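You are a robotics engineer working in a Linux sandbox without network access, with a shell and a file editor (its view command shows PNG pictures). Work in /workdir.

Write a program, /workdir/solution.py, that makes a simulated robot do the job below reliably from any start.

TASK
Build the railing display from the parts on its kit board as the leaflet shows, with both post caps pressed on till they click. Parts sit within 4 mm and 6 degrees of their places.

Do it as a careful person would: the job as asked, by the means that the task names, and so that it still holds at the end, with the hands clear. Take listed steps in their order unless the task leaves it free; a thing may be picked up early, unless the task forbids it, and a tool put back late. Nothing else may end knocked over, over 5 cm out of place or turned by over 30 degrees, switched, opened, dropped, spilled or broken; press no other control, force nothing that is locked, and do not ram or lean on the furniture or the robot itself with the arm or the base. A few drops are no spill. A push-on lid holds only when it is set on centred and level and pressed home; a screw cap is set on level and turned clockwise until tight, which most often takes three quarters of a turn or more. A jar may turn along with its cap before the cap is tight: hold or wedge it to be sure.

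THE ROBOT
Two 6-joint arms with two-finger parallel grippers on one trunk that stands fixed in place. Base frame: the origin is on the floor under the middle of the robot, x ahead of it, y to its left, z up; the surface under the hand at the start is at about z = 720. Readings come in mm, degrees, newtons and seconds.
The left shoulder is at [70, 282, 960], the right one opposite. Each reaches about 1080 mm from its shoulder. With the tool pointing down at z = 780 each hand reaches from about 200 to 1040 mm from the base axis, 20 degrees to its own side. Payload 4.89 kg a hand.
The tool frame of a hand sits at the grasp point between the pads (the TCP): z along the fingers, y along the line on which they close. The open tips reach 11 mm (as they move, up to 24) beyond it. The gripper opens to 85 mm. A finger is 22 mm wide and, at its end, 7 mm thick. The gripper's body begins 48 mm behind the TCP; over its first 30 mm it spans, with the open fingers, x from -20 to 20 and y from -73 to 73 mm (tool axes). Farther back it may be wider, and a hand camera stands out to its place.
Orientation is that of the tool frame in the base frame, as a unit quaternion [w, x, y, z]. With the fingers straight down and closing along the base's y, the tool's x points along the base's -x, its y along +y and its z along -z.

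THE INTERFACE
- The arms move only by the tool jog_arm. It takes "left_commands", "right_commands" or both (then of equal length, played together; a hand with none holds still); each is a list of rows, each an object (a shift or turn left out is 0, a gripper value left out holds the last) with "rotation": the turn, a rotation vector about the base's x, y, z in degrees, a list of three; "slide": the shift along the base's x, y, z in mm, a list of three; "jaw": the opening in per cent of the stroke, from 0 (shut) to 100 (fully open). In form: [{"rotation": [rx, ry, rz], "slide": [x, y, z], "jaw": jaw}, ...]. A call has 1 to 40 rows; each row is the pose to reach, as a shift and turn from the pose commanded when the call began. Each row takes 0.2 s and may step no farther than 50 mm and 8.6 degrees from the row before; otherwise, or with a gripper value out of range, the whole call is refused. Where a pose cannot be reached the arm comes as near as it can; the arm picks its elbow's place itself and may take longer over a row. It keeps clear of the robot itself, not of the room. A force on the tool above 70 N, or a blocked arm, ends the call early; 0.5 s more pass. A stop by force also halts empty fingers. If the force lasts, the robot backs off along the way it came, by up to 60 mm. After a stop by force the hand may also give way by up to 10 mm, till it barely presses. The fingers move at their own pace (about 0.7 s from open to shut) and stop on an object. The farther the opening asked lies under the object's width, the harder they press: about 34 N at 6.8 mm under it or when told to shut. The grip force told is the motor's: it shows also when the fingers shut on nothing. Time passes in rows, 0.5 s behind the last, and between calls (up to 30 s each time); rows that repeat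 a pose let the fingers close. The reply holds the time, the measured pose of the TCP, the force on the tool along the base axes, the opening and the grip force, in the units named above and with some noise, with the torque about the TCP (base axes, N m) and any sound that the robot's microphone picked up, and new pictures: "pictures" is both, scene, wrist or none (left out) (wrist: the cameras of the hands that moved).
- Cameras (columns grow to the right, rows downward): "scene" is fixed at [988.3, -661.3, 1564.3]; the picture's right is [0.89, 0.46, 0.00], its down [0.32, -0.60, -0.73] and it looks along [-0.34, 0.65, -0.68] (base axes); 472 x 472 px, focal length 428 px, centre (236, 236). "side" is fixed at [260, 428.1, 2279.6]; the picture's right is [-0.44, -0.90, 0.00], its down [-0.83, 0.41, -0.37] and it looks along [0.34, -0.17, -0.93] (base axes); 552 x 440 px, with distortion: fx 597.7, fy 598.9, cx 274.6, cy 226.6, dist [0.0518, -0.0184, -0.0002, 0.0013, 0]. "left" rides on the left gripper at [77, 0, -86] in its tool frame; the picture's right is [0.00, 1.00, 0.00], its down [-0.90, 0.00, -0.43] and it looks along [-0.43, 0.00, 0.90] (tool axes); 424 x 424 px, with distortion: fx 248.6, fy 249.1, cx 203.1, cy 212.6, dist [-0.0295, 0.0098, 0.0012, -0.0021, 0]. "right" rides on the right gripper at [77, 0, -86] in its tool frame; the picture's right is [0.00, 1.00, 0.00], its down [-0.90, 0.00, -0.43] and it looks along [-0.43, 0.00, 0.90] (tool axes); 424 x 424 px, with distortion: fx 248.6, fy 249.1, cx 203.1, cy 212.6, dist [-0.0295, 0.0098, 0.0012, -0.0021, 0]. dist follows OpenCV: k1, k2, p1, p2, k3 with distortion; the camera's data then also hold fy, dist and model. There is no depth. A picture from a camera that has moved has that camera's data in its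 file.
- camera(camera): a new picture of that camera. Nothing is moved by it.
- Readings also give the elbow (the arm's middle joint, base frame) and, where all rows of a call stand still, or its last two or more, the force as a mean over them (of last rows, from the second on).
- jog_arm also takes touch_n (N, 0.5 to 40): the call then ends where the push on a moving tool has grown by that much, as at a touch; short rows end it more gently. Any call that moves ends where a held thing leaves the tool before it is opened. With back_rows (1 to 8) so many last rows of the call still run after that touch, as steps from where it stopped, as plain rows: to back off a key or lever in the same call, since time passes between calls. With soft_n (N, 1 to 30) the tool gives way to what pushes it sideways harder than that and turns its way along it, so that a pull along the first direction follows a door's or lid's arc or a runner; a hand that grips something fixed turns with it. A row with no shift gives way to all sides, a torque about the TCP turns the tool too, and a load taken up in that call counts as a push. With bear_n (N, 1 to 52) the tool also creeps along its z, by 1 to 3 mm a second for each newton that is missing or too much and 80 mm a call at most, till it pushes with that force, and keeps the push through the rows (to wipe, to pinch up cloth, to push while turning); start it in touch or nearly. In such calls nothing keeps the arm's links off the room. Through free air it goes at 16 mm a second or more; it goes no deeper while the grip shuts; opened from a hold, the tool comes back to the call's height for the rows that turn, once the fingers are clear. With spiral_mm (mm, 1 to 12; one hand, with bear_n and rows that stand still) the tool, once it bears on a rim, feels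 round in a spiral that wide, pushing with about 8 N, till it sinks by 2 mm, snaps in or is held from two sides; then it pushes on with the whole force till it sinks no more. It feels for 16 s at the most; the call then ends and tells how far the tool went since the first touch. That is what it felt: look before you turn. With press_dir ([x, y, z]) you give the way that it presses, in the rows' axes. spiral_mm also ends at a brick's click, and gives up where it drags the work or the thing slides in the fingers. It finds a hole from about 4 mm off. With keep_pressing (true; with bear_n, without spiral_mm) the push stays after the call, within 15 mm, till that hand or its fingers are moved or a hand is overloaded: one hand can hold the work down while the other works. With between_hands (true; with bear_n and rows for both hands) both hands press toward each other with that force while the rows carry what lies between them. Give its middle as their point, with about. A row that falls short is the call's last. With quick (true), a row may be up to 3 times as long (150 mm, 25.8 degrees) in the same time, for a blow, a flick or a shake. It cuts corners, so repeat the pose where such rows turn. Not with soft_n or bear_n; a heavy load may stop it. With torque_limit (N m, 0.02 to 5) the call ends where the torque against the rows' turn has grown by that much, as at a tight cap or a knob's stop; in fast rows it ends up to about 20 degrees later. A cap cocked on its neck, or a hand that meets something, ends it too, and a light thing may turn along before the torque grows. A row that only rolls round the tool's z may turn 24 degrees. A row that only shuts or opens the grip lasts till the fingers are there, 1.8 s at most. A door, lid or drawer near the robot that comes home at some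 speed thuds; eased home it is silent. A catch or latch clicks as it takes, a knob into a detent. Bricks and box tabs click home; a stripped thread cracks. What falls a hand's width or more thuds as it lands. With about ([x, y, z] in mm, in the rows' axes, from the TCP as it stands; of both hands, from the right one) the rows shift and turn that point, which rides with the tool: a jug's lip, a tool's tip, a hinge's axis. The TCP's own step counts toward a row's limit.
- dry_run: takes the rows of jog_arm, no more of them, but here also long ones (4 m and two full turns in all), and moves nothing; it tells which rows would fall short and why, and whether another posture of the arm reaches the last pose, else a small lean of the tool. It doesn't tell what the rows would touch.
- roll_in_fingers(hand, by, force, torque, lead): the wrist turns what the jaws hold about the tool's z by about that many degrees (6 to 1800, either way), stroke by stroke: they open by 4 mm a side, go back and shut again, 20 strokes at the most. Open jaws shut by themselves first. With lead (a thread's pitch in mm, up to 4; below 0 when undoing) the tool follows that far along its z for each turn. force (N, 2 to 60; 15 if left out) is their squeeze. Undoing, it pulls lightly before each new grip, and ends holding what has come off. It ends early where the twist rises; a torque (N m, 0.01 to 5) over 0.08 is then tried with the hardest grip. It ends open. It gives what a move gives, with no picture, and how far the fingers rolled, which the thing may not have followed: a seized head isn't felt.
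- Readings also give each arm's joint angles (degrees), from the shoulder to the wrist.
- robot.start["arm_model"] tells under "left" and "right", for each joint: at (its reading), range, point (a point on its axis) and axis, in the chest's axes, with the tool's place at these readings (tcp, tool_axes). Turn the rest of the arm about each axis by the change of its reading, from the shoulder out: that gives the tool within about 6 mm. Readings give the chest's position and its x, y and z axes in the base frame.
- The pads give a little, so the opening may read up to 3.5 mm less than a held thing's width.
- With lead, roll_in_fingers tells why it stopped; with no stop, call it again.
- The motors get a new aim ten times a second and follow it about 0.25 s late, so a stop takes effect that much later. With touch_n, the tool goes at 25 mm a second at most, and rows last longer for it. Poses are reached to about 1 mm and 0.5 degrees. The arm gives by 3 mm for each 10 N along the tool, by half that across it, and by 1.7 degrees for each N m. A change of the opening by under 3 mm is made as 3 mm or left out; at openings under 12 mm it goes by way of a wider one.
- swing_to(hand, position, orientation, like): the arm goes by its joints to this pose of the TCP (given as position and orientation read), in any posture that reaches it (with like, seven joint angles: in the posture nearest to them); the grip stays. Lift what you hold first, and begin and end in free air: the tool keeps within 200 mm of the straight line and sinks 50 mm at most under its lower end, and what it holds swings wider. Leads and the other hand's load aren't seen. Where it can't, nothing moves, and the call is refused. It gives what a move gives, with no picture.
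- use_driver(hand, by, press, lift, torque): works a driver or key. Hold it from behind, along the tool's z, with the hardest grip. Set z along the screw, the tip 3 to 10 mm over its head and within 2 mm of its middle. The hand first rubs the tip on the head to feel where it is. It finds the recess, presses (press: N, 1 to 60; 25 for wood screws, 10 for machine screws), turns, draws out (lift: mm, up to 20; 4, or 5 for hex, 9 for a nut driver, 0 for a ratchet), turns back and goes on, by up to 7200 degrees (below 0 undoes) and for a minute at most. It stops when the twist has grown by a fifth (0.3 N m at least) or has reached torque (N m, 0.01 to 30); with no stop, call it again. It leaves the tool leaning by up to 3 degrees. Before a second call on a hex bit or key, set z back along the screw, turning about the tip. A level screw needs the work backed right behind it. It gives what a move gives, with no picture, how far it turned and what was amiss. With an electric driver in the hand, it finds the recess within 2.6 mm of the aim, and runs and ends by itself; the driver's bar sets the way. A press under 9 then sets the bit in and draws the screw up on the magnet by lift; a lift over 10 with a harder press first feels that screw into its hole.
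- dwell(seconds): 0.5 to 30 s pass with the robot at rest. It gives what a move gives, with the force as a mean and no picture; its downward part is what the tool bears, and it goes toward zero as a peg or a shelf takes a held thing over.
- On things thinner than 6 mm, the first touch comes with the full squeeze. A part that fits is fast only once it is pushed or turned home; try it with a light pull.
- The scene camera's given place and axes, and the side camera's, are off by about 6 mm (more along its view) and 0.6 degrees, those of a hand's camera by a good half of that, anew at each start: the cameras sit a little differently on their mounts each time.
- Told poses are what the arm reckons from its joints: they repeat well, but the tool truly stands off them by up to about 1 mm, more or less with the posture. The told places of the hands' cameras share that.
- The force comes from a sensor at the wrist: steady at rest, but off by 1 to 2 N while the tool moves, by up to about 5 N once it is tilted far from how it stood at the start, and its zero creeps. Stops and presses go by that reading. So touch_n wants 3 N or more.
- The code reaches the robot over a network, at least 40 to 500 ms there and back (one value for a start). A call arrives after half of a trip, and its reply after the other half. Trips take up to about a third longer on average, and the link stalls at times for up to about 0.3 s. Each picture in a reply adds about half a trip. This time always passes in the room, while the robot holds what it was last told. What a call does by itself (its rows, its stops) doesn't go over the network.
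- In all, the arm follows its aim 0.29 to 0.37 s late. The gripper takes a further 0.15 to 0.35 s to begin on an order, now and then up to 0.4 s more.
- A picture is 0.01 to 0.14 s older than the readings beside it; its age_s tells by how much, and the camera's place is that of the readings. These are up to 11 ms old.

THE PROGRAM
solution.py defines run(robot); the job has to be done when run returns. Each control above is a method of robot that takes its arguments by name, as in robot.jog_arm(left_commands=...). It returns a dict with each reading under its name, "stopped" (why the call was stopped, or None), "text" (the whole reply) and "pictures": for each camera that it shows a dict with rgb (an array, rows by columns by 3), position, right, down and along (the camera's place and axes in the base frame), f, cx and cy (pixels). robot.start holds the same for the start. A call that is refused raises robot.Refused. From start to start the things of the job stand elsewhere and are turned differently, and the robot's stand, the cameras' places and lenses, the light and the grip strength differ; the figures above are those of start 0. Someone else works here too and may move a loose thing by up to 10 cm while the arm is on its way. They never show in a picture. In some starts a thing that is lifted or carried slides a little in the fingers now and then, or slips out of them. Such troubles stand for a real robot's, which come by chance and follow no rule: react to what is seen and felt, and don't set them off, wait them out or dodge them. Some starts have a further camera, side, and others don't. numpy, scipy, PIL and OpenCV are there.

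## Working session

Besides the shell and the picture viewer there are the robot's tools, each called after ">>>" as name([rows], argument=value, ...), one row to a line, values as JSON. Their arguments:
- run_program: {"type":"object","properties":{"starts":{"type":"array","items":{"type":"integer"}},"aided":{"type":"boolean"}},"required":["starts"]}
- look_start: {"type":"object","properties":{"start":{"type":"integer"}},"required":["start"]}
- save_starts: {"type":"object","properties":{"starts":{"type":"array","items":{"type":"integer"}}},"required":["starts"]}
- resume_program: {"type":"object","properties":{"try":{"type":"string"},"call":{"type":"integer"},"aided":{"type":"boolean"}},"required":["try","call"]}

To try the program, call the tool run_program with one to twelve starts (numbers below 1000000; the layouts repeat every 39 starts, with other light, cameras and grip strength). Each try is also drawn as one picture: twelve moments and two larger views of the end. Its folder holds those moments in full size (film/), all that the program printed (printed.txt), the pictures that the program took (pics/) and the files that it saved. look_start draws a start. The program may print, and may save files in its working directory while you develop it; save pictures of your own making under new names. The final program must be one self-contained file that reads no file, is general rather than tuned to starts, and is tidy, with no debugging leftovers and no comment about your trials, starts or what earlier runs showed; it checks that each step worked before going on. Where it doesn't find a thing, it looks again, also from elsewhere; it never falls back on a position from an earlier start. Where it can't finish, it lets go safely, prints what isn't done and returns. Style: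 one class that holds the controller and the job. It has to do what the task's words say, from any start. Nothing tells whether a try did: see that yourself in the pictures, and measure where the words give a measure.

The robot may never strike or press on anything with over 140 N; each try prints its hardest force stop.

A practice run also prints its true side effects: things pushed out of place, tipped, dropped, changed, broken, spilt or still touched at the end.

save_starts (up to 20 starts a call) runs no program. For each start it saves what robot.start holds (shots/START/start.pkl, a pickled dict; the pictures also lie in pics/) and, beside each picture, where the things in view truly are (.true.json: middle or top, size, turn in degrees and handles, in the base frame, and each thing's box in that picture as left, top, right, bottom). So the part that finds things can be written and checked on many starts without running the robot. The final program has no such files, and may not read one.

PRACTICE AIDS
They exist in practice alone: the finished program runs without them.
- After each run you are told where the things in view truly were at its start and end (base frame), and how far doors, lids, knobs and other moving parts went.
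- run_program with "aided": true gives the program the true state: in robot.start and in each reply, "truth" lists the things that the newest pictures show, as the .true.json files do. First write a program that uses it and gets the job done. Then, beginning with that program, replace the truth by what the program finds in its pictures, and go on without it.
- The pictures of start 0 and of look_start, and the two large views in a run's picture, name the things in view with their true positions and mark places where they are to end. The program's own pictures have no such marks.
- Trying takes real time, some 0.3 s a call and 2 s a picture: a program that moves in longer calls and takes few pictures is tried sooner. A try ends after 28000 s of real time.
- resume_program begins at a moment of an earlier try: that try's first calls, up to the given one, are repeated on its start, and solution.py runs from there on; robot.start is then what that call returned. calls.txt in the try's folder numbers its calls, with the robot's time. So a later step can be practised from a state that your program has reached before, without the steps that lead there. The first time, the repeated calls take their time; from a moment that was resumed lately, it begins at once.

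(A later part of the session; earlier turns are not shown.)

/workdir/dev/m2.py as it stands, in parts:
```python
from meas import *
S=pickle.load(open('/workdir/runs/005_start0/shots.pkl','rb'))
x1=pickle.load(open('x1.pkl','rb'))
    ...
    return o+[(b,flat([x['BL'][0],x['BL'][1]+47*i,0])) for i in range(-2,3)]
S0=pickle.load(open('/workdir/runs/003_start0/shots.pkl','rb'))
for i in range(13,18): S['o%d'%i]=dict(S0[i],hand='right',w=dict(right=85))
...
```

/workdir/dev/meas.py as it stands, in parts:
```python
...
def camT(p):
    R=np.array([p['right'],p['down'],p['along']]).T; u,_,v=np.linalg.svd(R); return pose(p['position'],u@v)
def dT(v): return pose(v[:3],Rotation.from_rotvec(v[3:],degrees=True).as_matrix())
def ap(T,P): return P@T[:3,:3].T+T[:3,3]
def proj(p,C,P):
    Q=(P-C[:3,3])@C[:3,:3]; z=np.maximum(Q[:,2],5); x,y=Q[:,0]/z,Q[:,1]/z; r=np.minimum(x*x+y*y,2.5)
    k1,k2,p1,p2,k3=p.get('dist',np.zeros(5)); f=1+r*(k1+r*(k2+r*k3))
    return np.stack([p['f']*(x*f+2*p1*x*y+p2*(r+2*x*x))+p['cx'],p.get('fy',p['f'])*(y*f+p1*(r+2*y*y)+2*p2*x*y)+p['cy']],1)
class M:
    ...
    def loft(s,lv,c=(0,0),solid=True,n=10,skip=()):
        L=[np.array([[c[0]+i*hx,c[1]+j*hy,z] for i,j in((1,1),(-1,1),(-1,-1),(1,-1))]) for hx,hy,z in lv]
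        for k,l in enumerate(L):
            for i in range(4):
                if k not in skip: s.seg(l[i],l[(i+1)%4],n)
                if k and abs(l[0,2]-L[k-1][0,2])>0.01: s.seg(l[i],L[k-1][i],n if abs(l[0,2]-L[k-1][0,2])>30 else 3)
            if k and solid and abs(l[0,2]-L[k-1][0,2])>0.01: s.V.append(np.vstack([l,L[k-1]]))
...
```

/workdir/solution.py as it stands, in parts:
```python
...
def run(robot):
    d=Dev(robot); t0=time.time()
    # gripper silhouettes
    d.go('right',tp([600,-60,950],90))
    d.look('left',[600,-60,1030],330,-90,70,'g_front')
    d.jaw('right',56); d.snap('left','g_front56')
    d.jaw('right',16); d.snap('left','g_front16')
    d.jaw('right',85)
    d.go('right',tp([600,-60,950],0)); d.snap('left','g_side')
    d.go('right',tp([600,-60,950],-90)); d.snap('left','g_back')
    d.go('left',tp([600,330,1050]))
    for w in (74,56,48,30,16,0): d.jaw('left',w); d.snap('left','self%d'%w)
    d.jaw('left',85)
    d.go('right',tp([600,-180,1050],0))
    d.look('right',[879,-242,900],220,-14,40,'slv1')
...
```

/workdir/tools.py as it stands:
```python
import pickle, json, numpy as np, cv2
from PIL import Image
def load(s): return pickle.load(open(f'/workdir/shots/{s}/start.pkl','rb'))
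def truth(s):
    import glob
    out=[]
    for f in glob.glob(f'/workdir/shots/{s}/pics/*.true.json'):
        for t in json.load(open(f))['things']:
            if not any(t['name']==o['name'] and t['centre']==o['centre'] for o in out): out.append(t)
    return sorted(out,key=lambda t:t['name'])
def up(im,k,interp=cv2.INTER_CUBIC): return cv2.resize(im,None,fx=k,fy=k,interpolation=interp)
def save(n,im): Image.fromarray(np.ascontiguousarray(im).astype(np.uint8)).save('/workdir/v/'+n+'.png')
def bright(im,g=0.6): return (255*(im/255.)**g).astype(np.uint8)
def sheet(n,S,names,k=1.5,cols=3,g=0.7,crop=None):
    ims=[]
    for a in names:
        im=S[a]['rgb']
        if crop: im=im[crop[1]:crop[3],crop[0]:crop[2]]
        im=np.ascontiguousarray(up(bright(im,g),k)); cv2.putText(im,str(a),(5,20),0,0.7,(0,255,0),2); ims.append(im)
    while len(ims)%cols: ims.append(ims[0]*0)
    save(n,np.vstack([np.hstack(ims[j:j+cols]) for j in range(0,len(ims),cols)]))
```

View /workdir/v/m1.png

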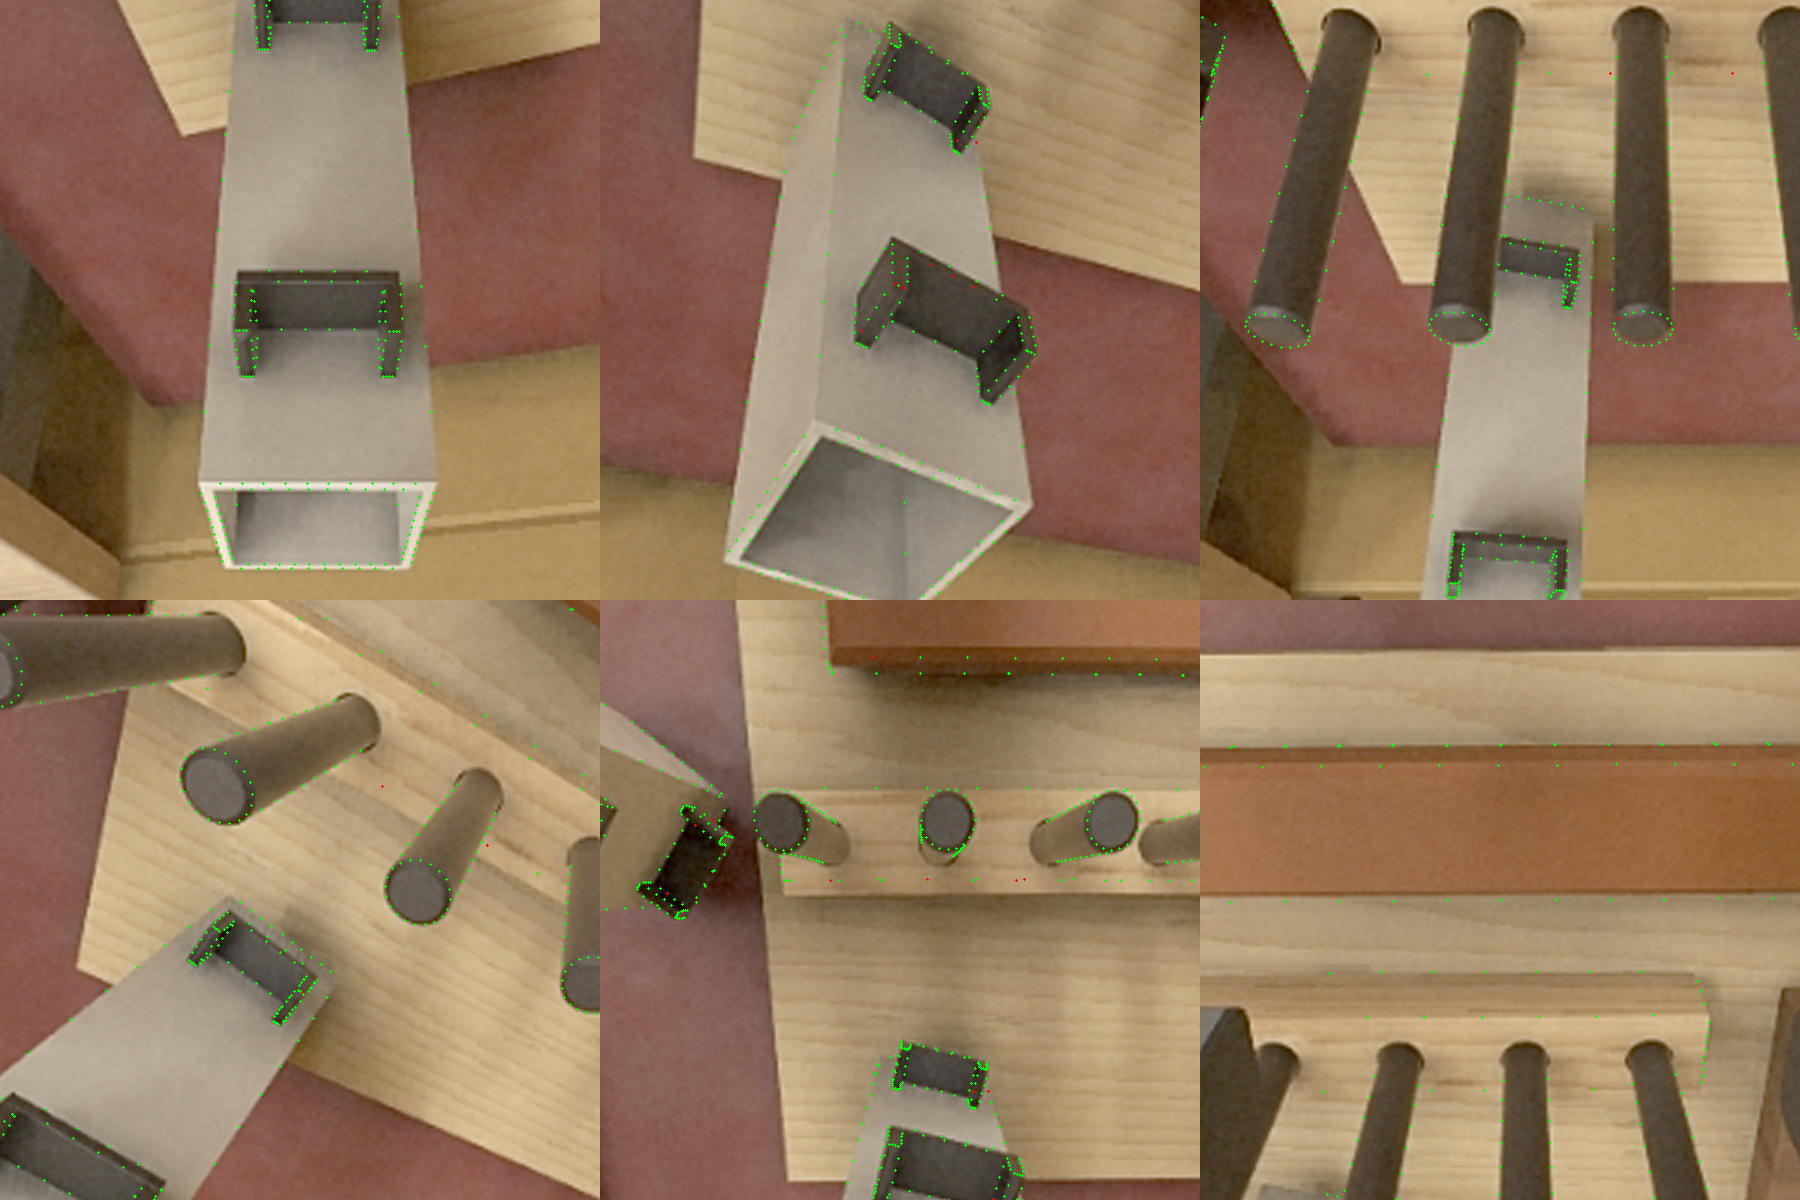

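```bash
cd /workdir/dev && cat > m3.py <<'EOF'
from meas import *
S=pickle.load(open('/workdir/runs/005_start0/shots.pkl','rb'))
S0=pickle.load(open('/workdir/runs/003_start0/shots.pkl','rb'))
cal=dict(left=[0.16, 4.1, -3.06, 0.13, 0.37, 0.16],right=[0.22, -0.05, 1.14, 0.44, 0.18, 0.2])
def ortho(p,T,u,v,o,ur,vr,k=3,g=0.45,step=20):
    C=camT(p)@dT(np.array(cal[p['hand']]))
    U,V=np.meshgrid(np.arange(ur[0],ur[1],1/k),np.arange(vr[0],vr[1],1/k))
    P=ap(T,np.array(o)+U.reshape(-1,1)*np.array(u)+V.reshape(-1,1)*np.array(v)); uv=proj(p,C,P).reshape(*U.shape,2).astype(np.float32)
    im=cv2.remap(bright(p['rgb'],g),uv[...,0],uv[...,1],cv2.INTER_CUBIC)
    for a in range(-(-ur[0]//step)*step,ur[1],step):
        x=int((a-ur[0])*k); im[::3,x]=(0,255,0); cv2.putText(im,str(a),(x+1,12),0,.4,(0,0,255),1)
    for a in range(-(-vr[0]//step)*step,vr[1],step):
        y=int((a-vr[0])*k); im[y,::3]=(0,255,0); cv2.putText(im,str(a),(1,y+11),0,.4,(0,0,255),1)
    return im
if __name__=='__main__':
  ims=[]
  for n in('g_front','g_front56','g_front16'): ims.append(ortho(S[n],S[n]['tool']['right'],(0,1,0),(0,0,1),(0,0,0),(-80,80),(-300,40),2.6))
  n='g_side'; ims.append(ortho(S[n],S[n]['tool']['right'],(1,0,0),(0,0,1),(0,0,0),(-100,140),(-300,40),2.6))
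  save('g',np.hstack(ims))
  im1=up(bright(S['hand_u1']['rgb'],.45),2.2); im2=up(bright(S['hand_u2']['rgb'],.45),2.2)
  im3=up(bright(S0[14]['rgb'][150:240,40:370],.6),5.65); im3=np.pad(im3,((0,0),(0,2*im1.shape[1]-im3.shape[1]),(0,0)))
  save('h',np.vstack([np.hstack([im1,im2]),im3]))
EOF
python3 m3.py
```

```text
(no output)
```

View /workdir/v/g.png

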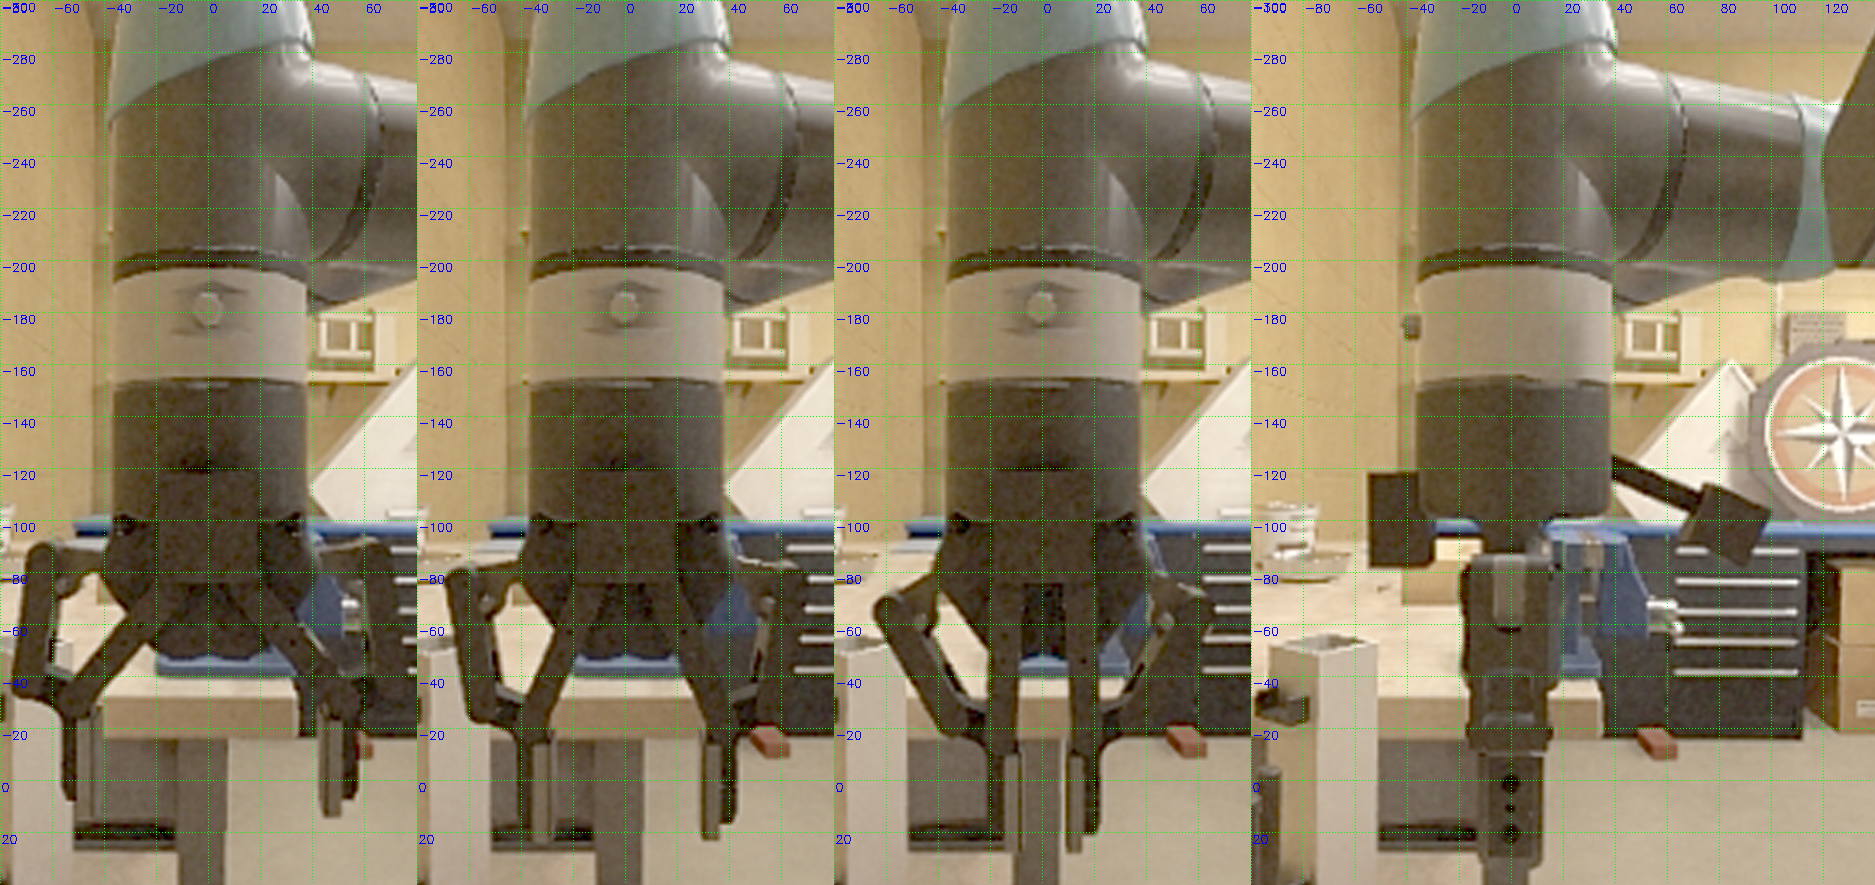

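View /workdir/v/h.png

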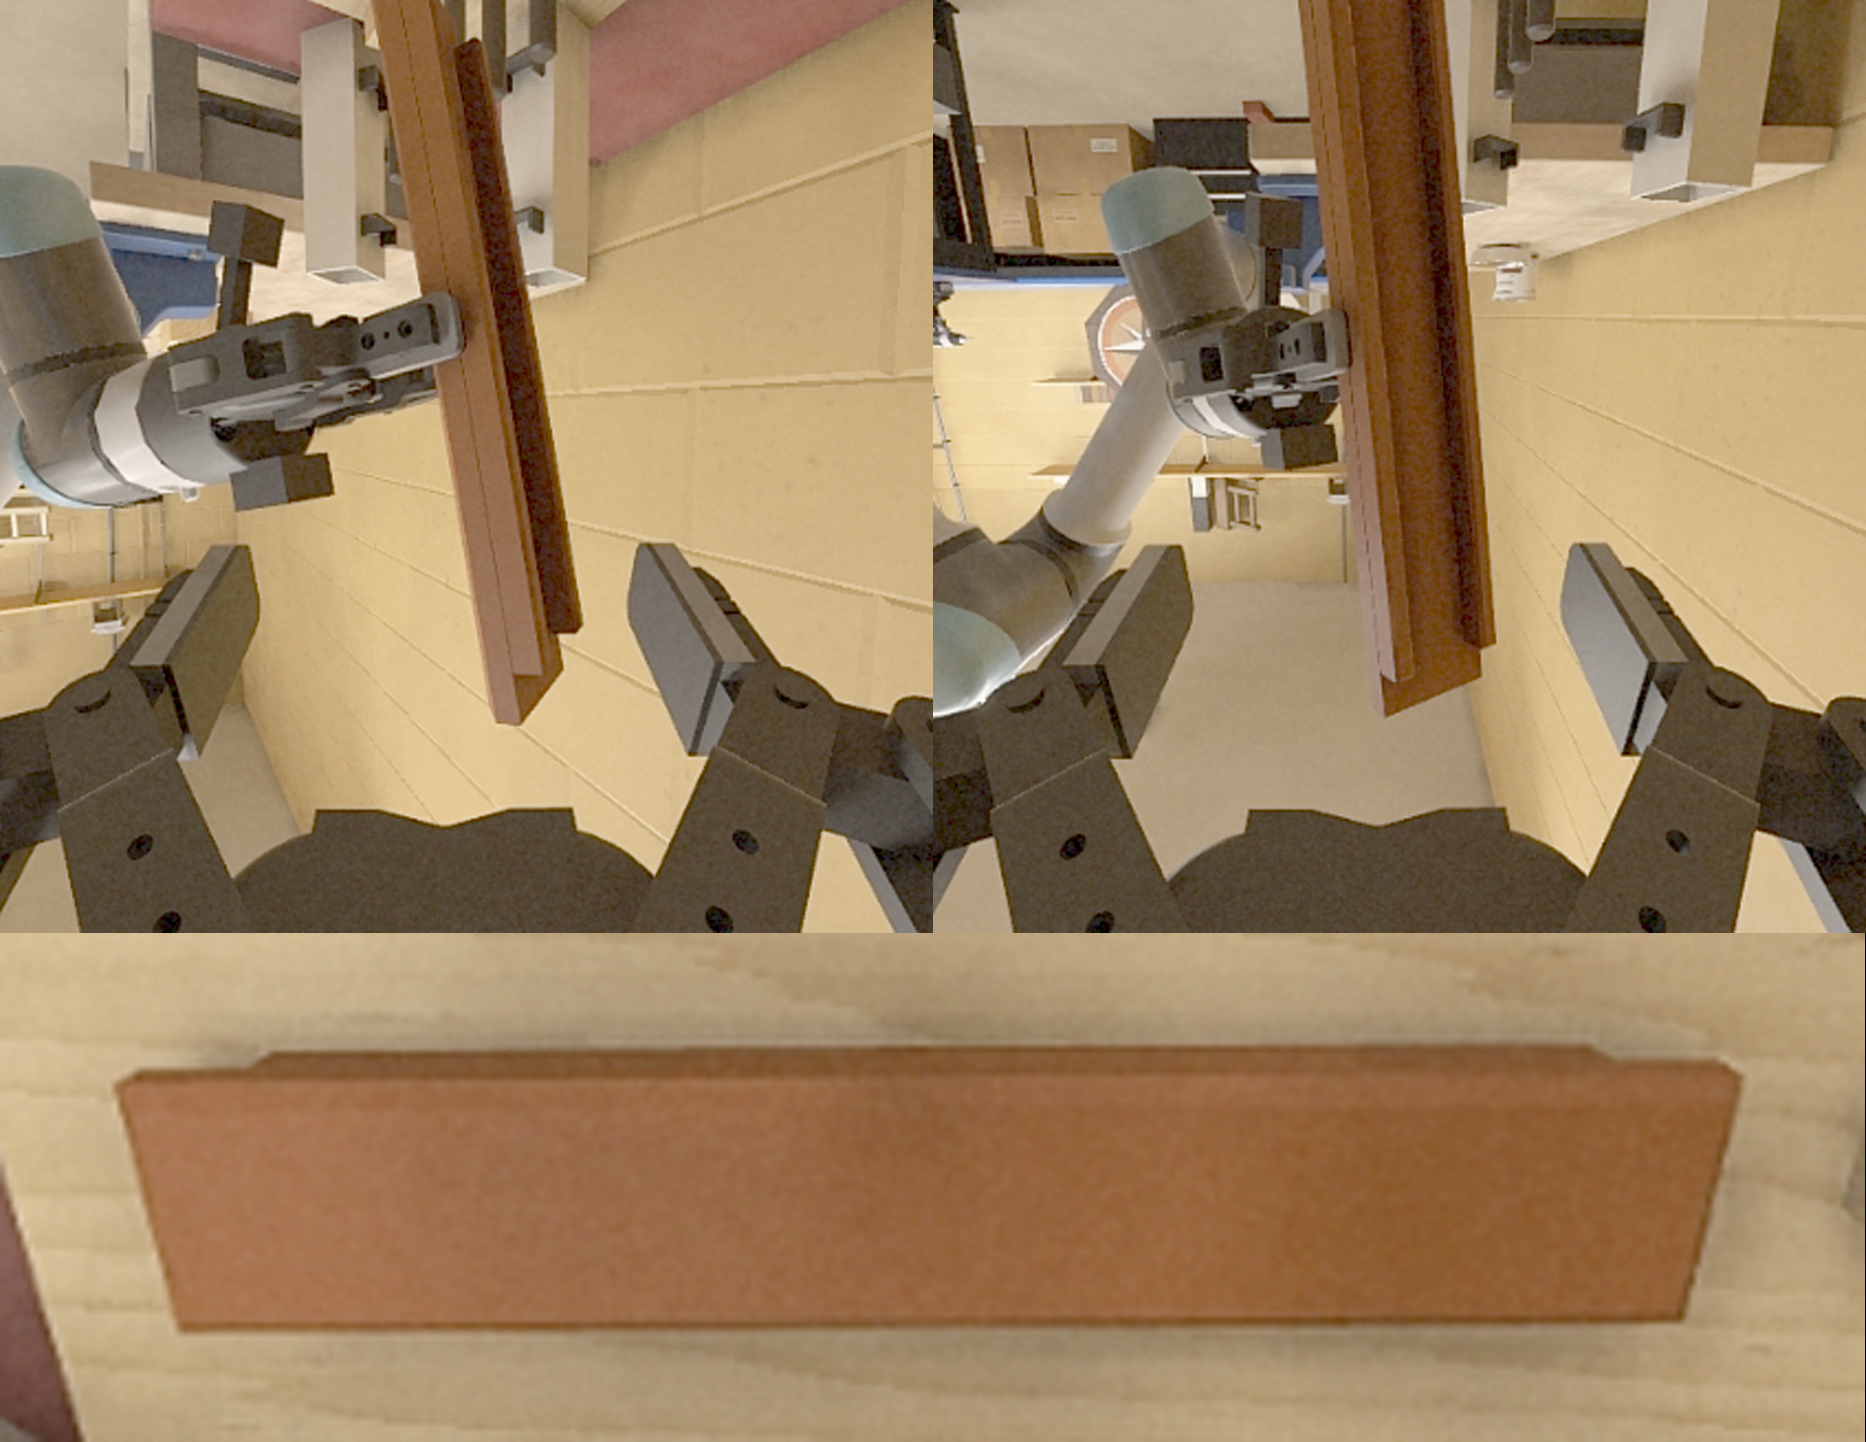

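```bash
cd /workdir/dev && cat > m4.py <<'EOF'
from meas import *
def ray(p,uv):
    K=np.array([[p['f'],0,p['cx']],[0,p.get('fy',p['f']),p['cy']],[0,0,1]])
    x=cv2.undistortPoints(np.array([[uv]],float),K,np.array(p.get('dist',np.zeros(5))))[0,0]
    C=camT(p); d=C[:3,:3]@[*x,1]; return C[:3,3],d/np.linalg.norm(d)
def onz(p,uv,z): o,d=ray(p,uv); return o+d*(z-o[2])/d[2]
def tri(*L):
    A=0;b=0
    for p,uv in L:
        o,d=ray(p,uv); Mx=np.eye(3)-np.outer(d,d); A=A+Mx; b=b+Mx@o
    return np.linalg.solve(A,b)
s=load(0)['pictures']; S0=pickle.load(open('/workdir/runs/003_start0/shots.pkl','rb'))
f=lambda a,b,k=2.5:((a+.5)/k-.5,(b+.5)/k-.5)
for uv in((995,168),(1243,535),(200,1040),(35,570),(170,685),(523,527),(203,692),(303,957),(1141,550)): print(uv,onz(s['side'],f(*uv),720))
print('leaf top',tri((s['side'],f(437,300)),(S0[0],f(135,1003,3))),tri((s['side'],f(30,465)),(S0[0],f(1083,1000,3))))
print('leaf bot',tri((s['side'],f(523,527)),(S0[0],f(165,347,3)),(s['scene'],f(958,600))),tri((s['side'],f(170,685)),(S0[0],f(1046,345,3))))
print('easel back',onz(s['scene'],f(1135,660),720))
print('bench front',tri((s['side'],f(1340,515)),(s['scene'],f(170,900))))
for z in(860,880,900): print('bench',z,onz(s['side'],f(1027,75),z),onz(s['scene'],f(170,900),z),onz(s['scene'],f(685,1179),z))
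print('cab',onz(s['side'],f(0,825),720),onz(s['scene'],f(880,345),720),onz(s['scene'],f(610,580),0),onz(s['scene'],f(440,525),0))
def drawbox(im,p,lo,hi,k):
    m=M(); c=(np.array(lo)+hi)/2; h=(np.array(hi)-lo)/2; m.loft([(h[0],h[1],lo[2]),(h[0],h[1],hi[2])],c=c[:2],n=150); P=np.array(m.P); C=camT(p); P=P[(P-C[:3,3])@C[:3,2]>50]
    for a in proj(p,C,P): cv2.circle(im,tuple(np.round((a+.5)*k-.5).astype(int)),1,(0,255,0),-1)
ims=[]
for st,c,off in((0,'scene',(0,0)),(1,'scene',(50,50)),(39,'scene',(0,0)),(12,'right',(50,100)),(0,'left',(0,0)),(33,'side',(0,100))):
    p=load(st)['pictures'][c]; k=620/p['rgb'].shape[0]; im=np.ascontiguousarray(up(bright(p['rgb']),k)); o=np.array([*off,0])
    for lo,hi in eval(sys.argv[1]): drawbox(im,p,lo+o,hi+o,k)
    ims.append(im[:620,:620])
save('room',np.vstack([np.hstack(ims[:3]),np.hstack(ims[3:])]))
EOF
python3 m4.py "[((570,-420,690),(1170,790,720)),((590,-1500,850),(1190,-470,900))]"
```

```text
(995, 168) [1134.3  -436.29  720.  ]
(1243, 535) [ 580.27 -429.78  720.  ]
(200, 1040) [587.17 804.95 720.  ]
(35, 570) [1144.63  801.75  720.  ]
(170, 685) [950.35 712.32 720.  ]
(523, 527) [950.95 293.51 720.  ]
(203, 692) [926.96 683.19 720.  ]
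(303, 957) [616.35 686.09 720.  ]
(1141, 550) [ 615.43 -318.07  720.  ]
leaf top [1098.99  290.93  982.45] [1102.96  711.57  980.56]
leaf bot [941.76 298.58 741.36] [954.17 713.89 711.38]
easel back [1138.44  324.09  720.  ]
bench front [ 525.24 -437.78  879.96]
bench 860 [1151.44 -458.11  860.  ] [ 515.37 -428.99  860.  ] [ 929.69 -426.47  860.  ]
bench 880 [1138.88 -445.63  880.  ] [ 528.8  -435.59  880.  ] [ 931.36 -433.13  880.  ]
bench 900 [1126.32 -433.14  900.  ] [ 542.23 -442.18  900.  ] [ 933.02 -439.8   900.  ]
cab [883.59 918.98 720.  ] [699.37 850.86 720.  ] [222.59 887.13   0.  ] [-210.13  873.31    0.  ]
```

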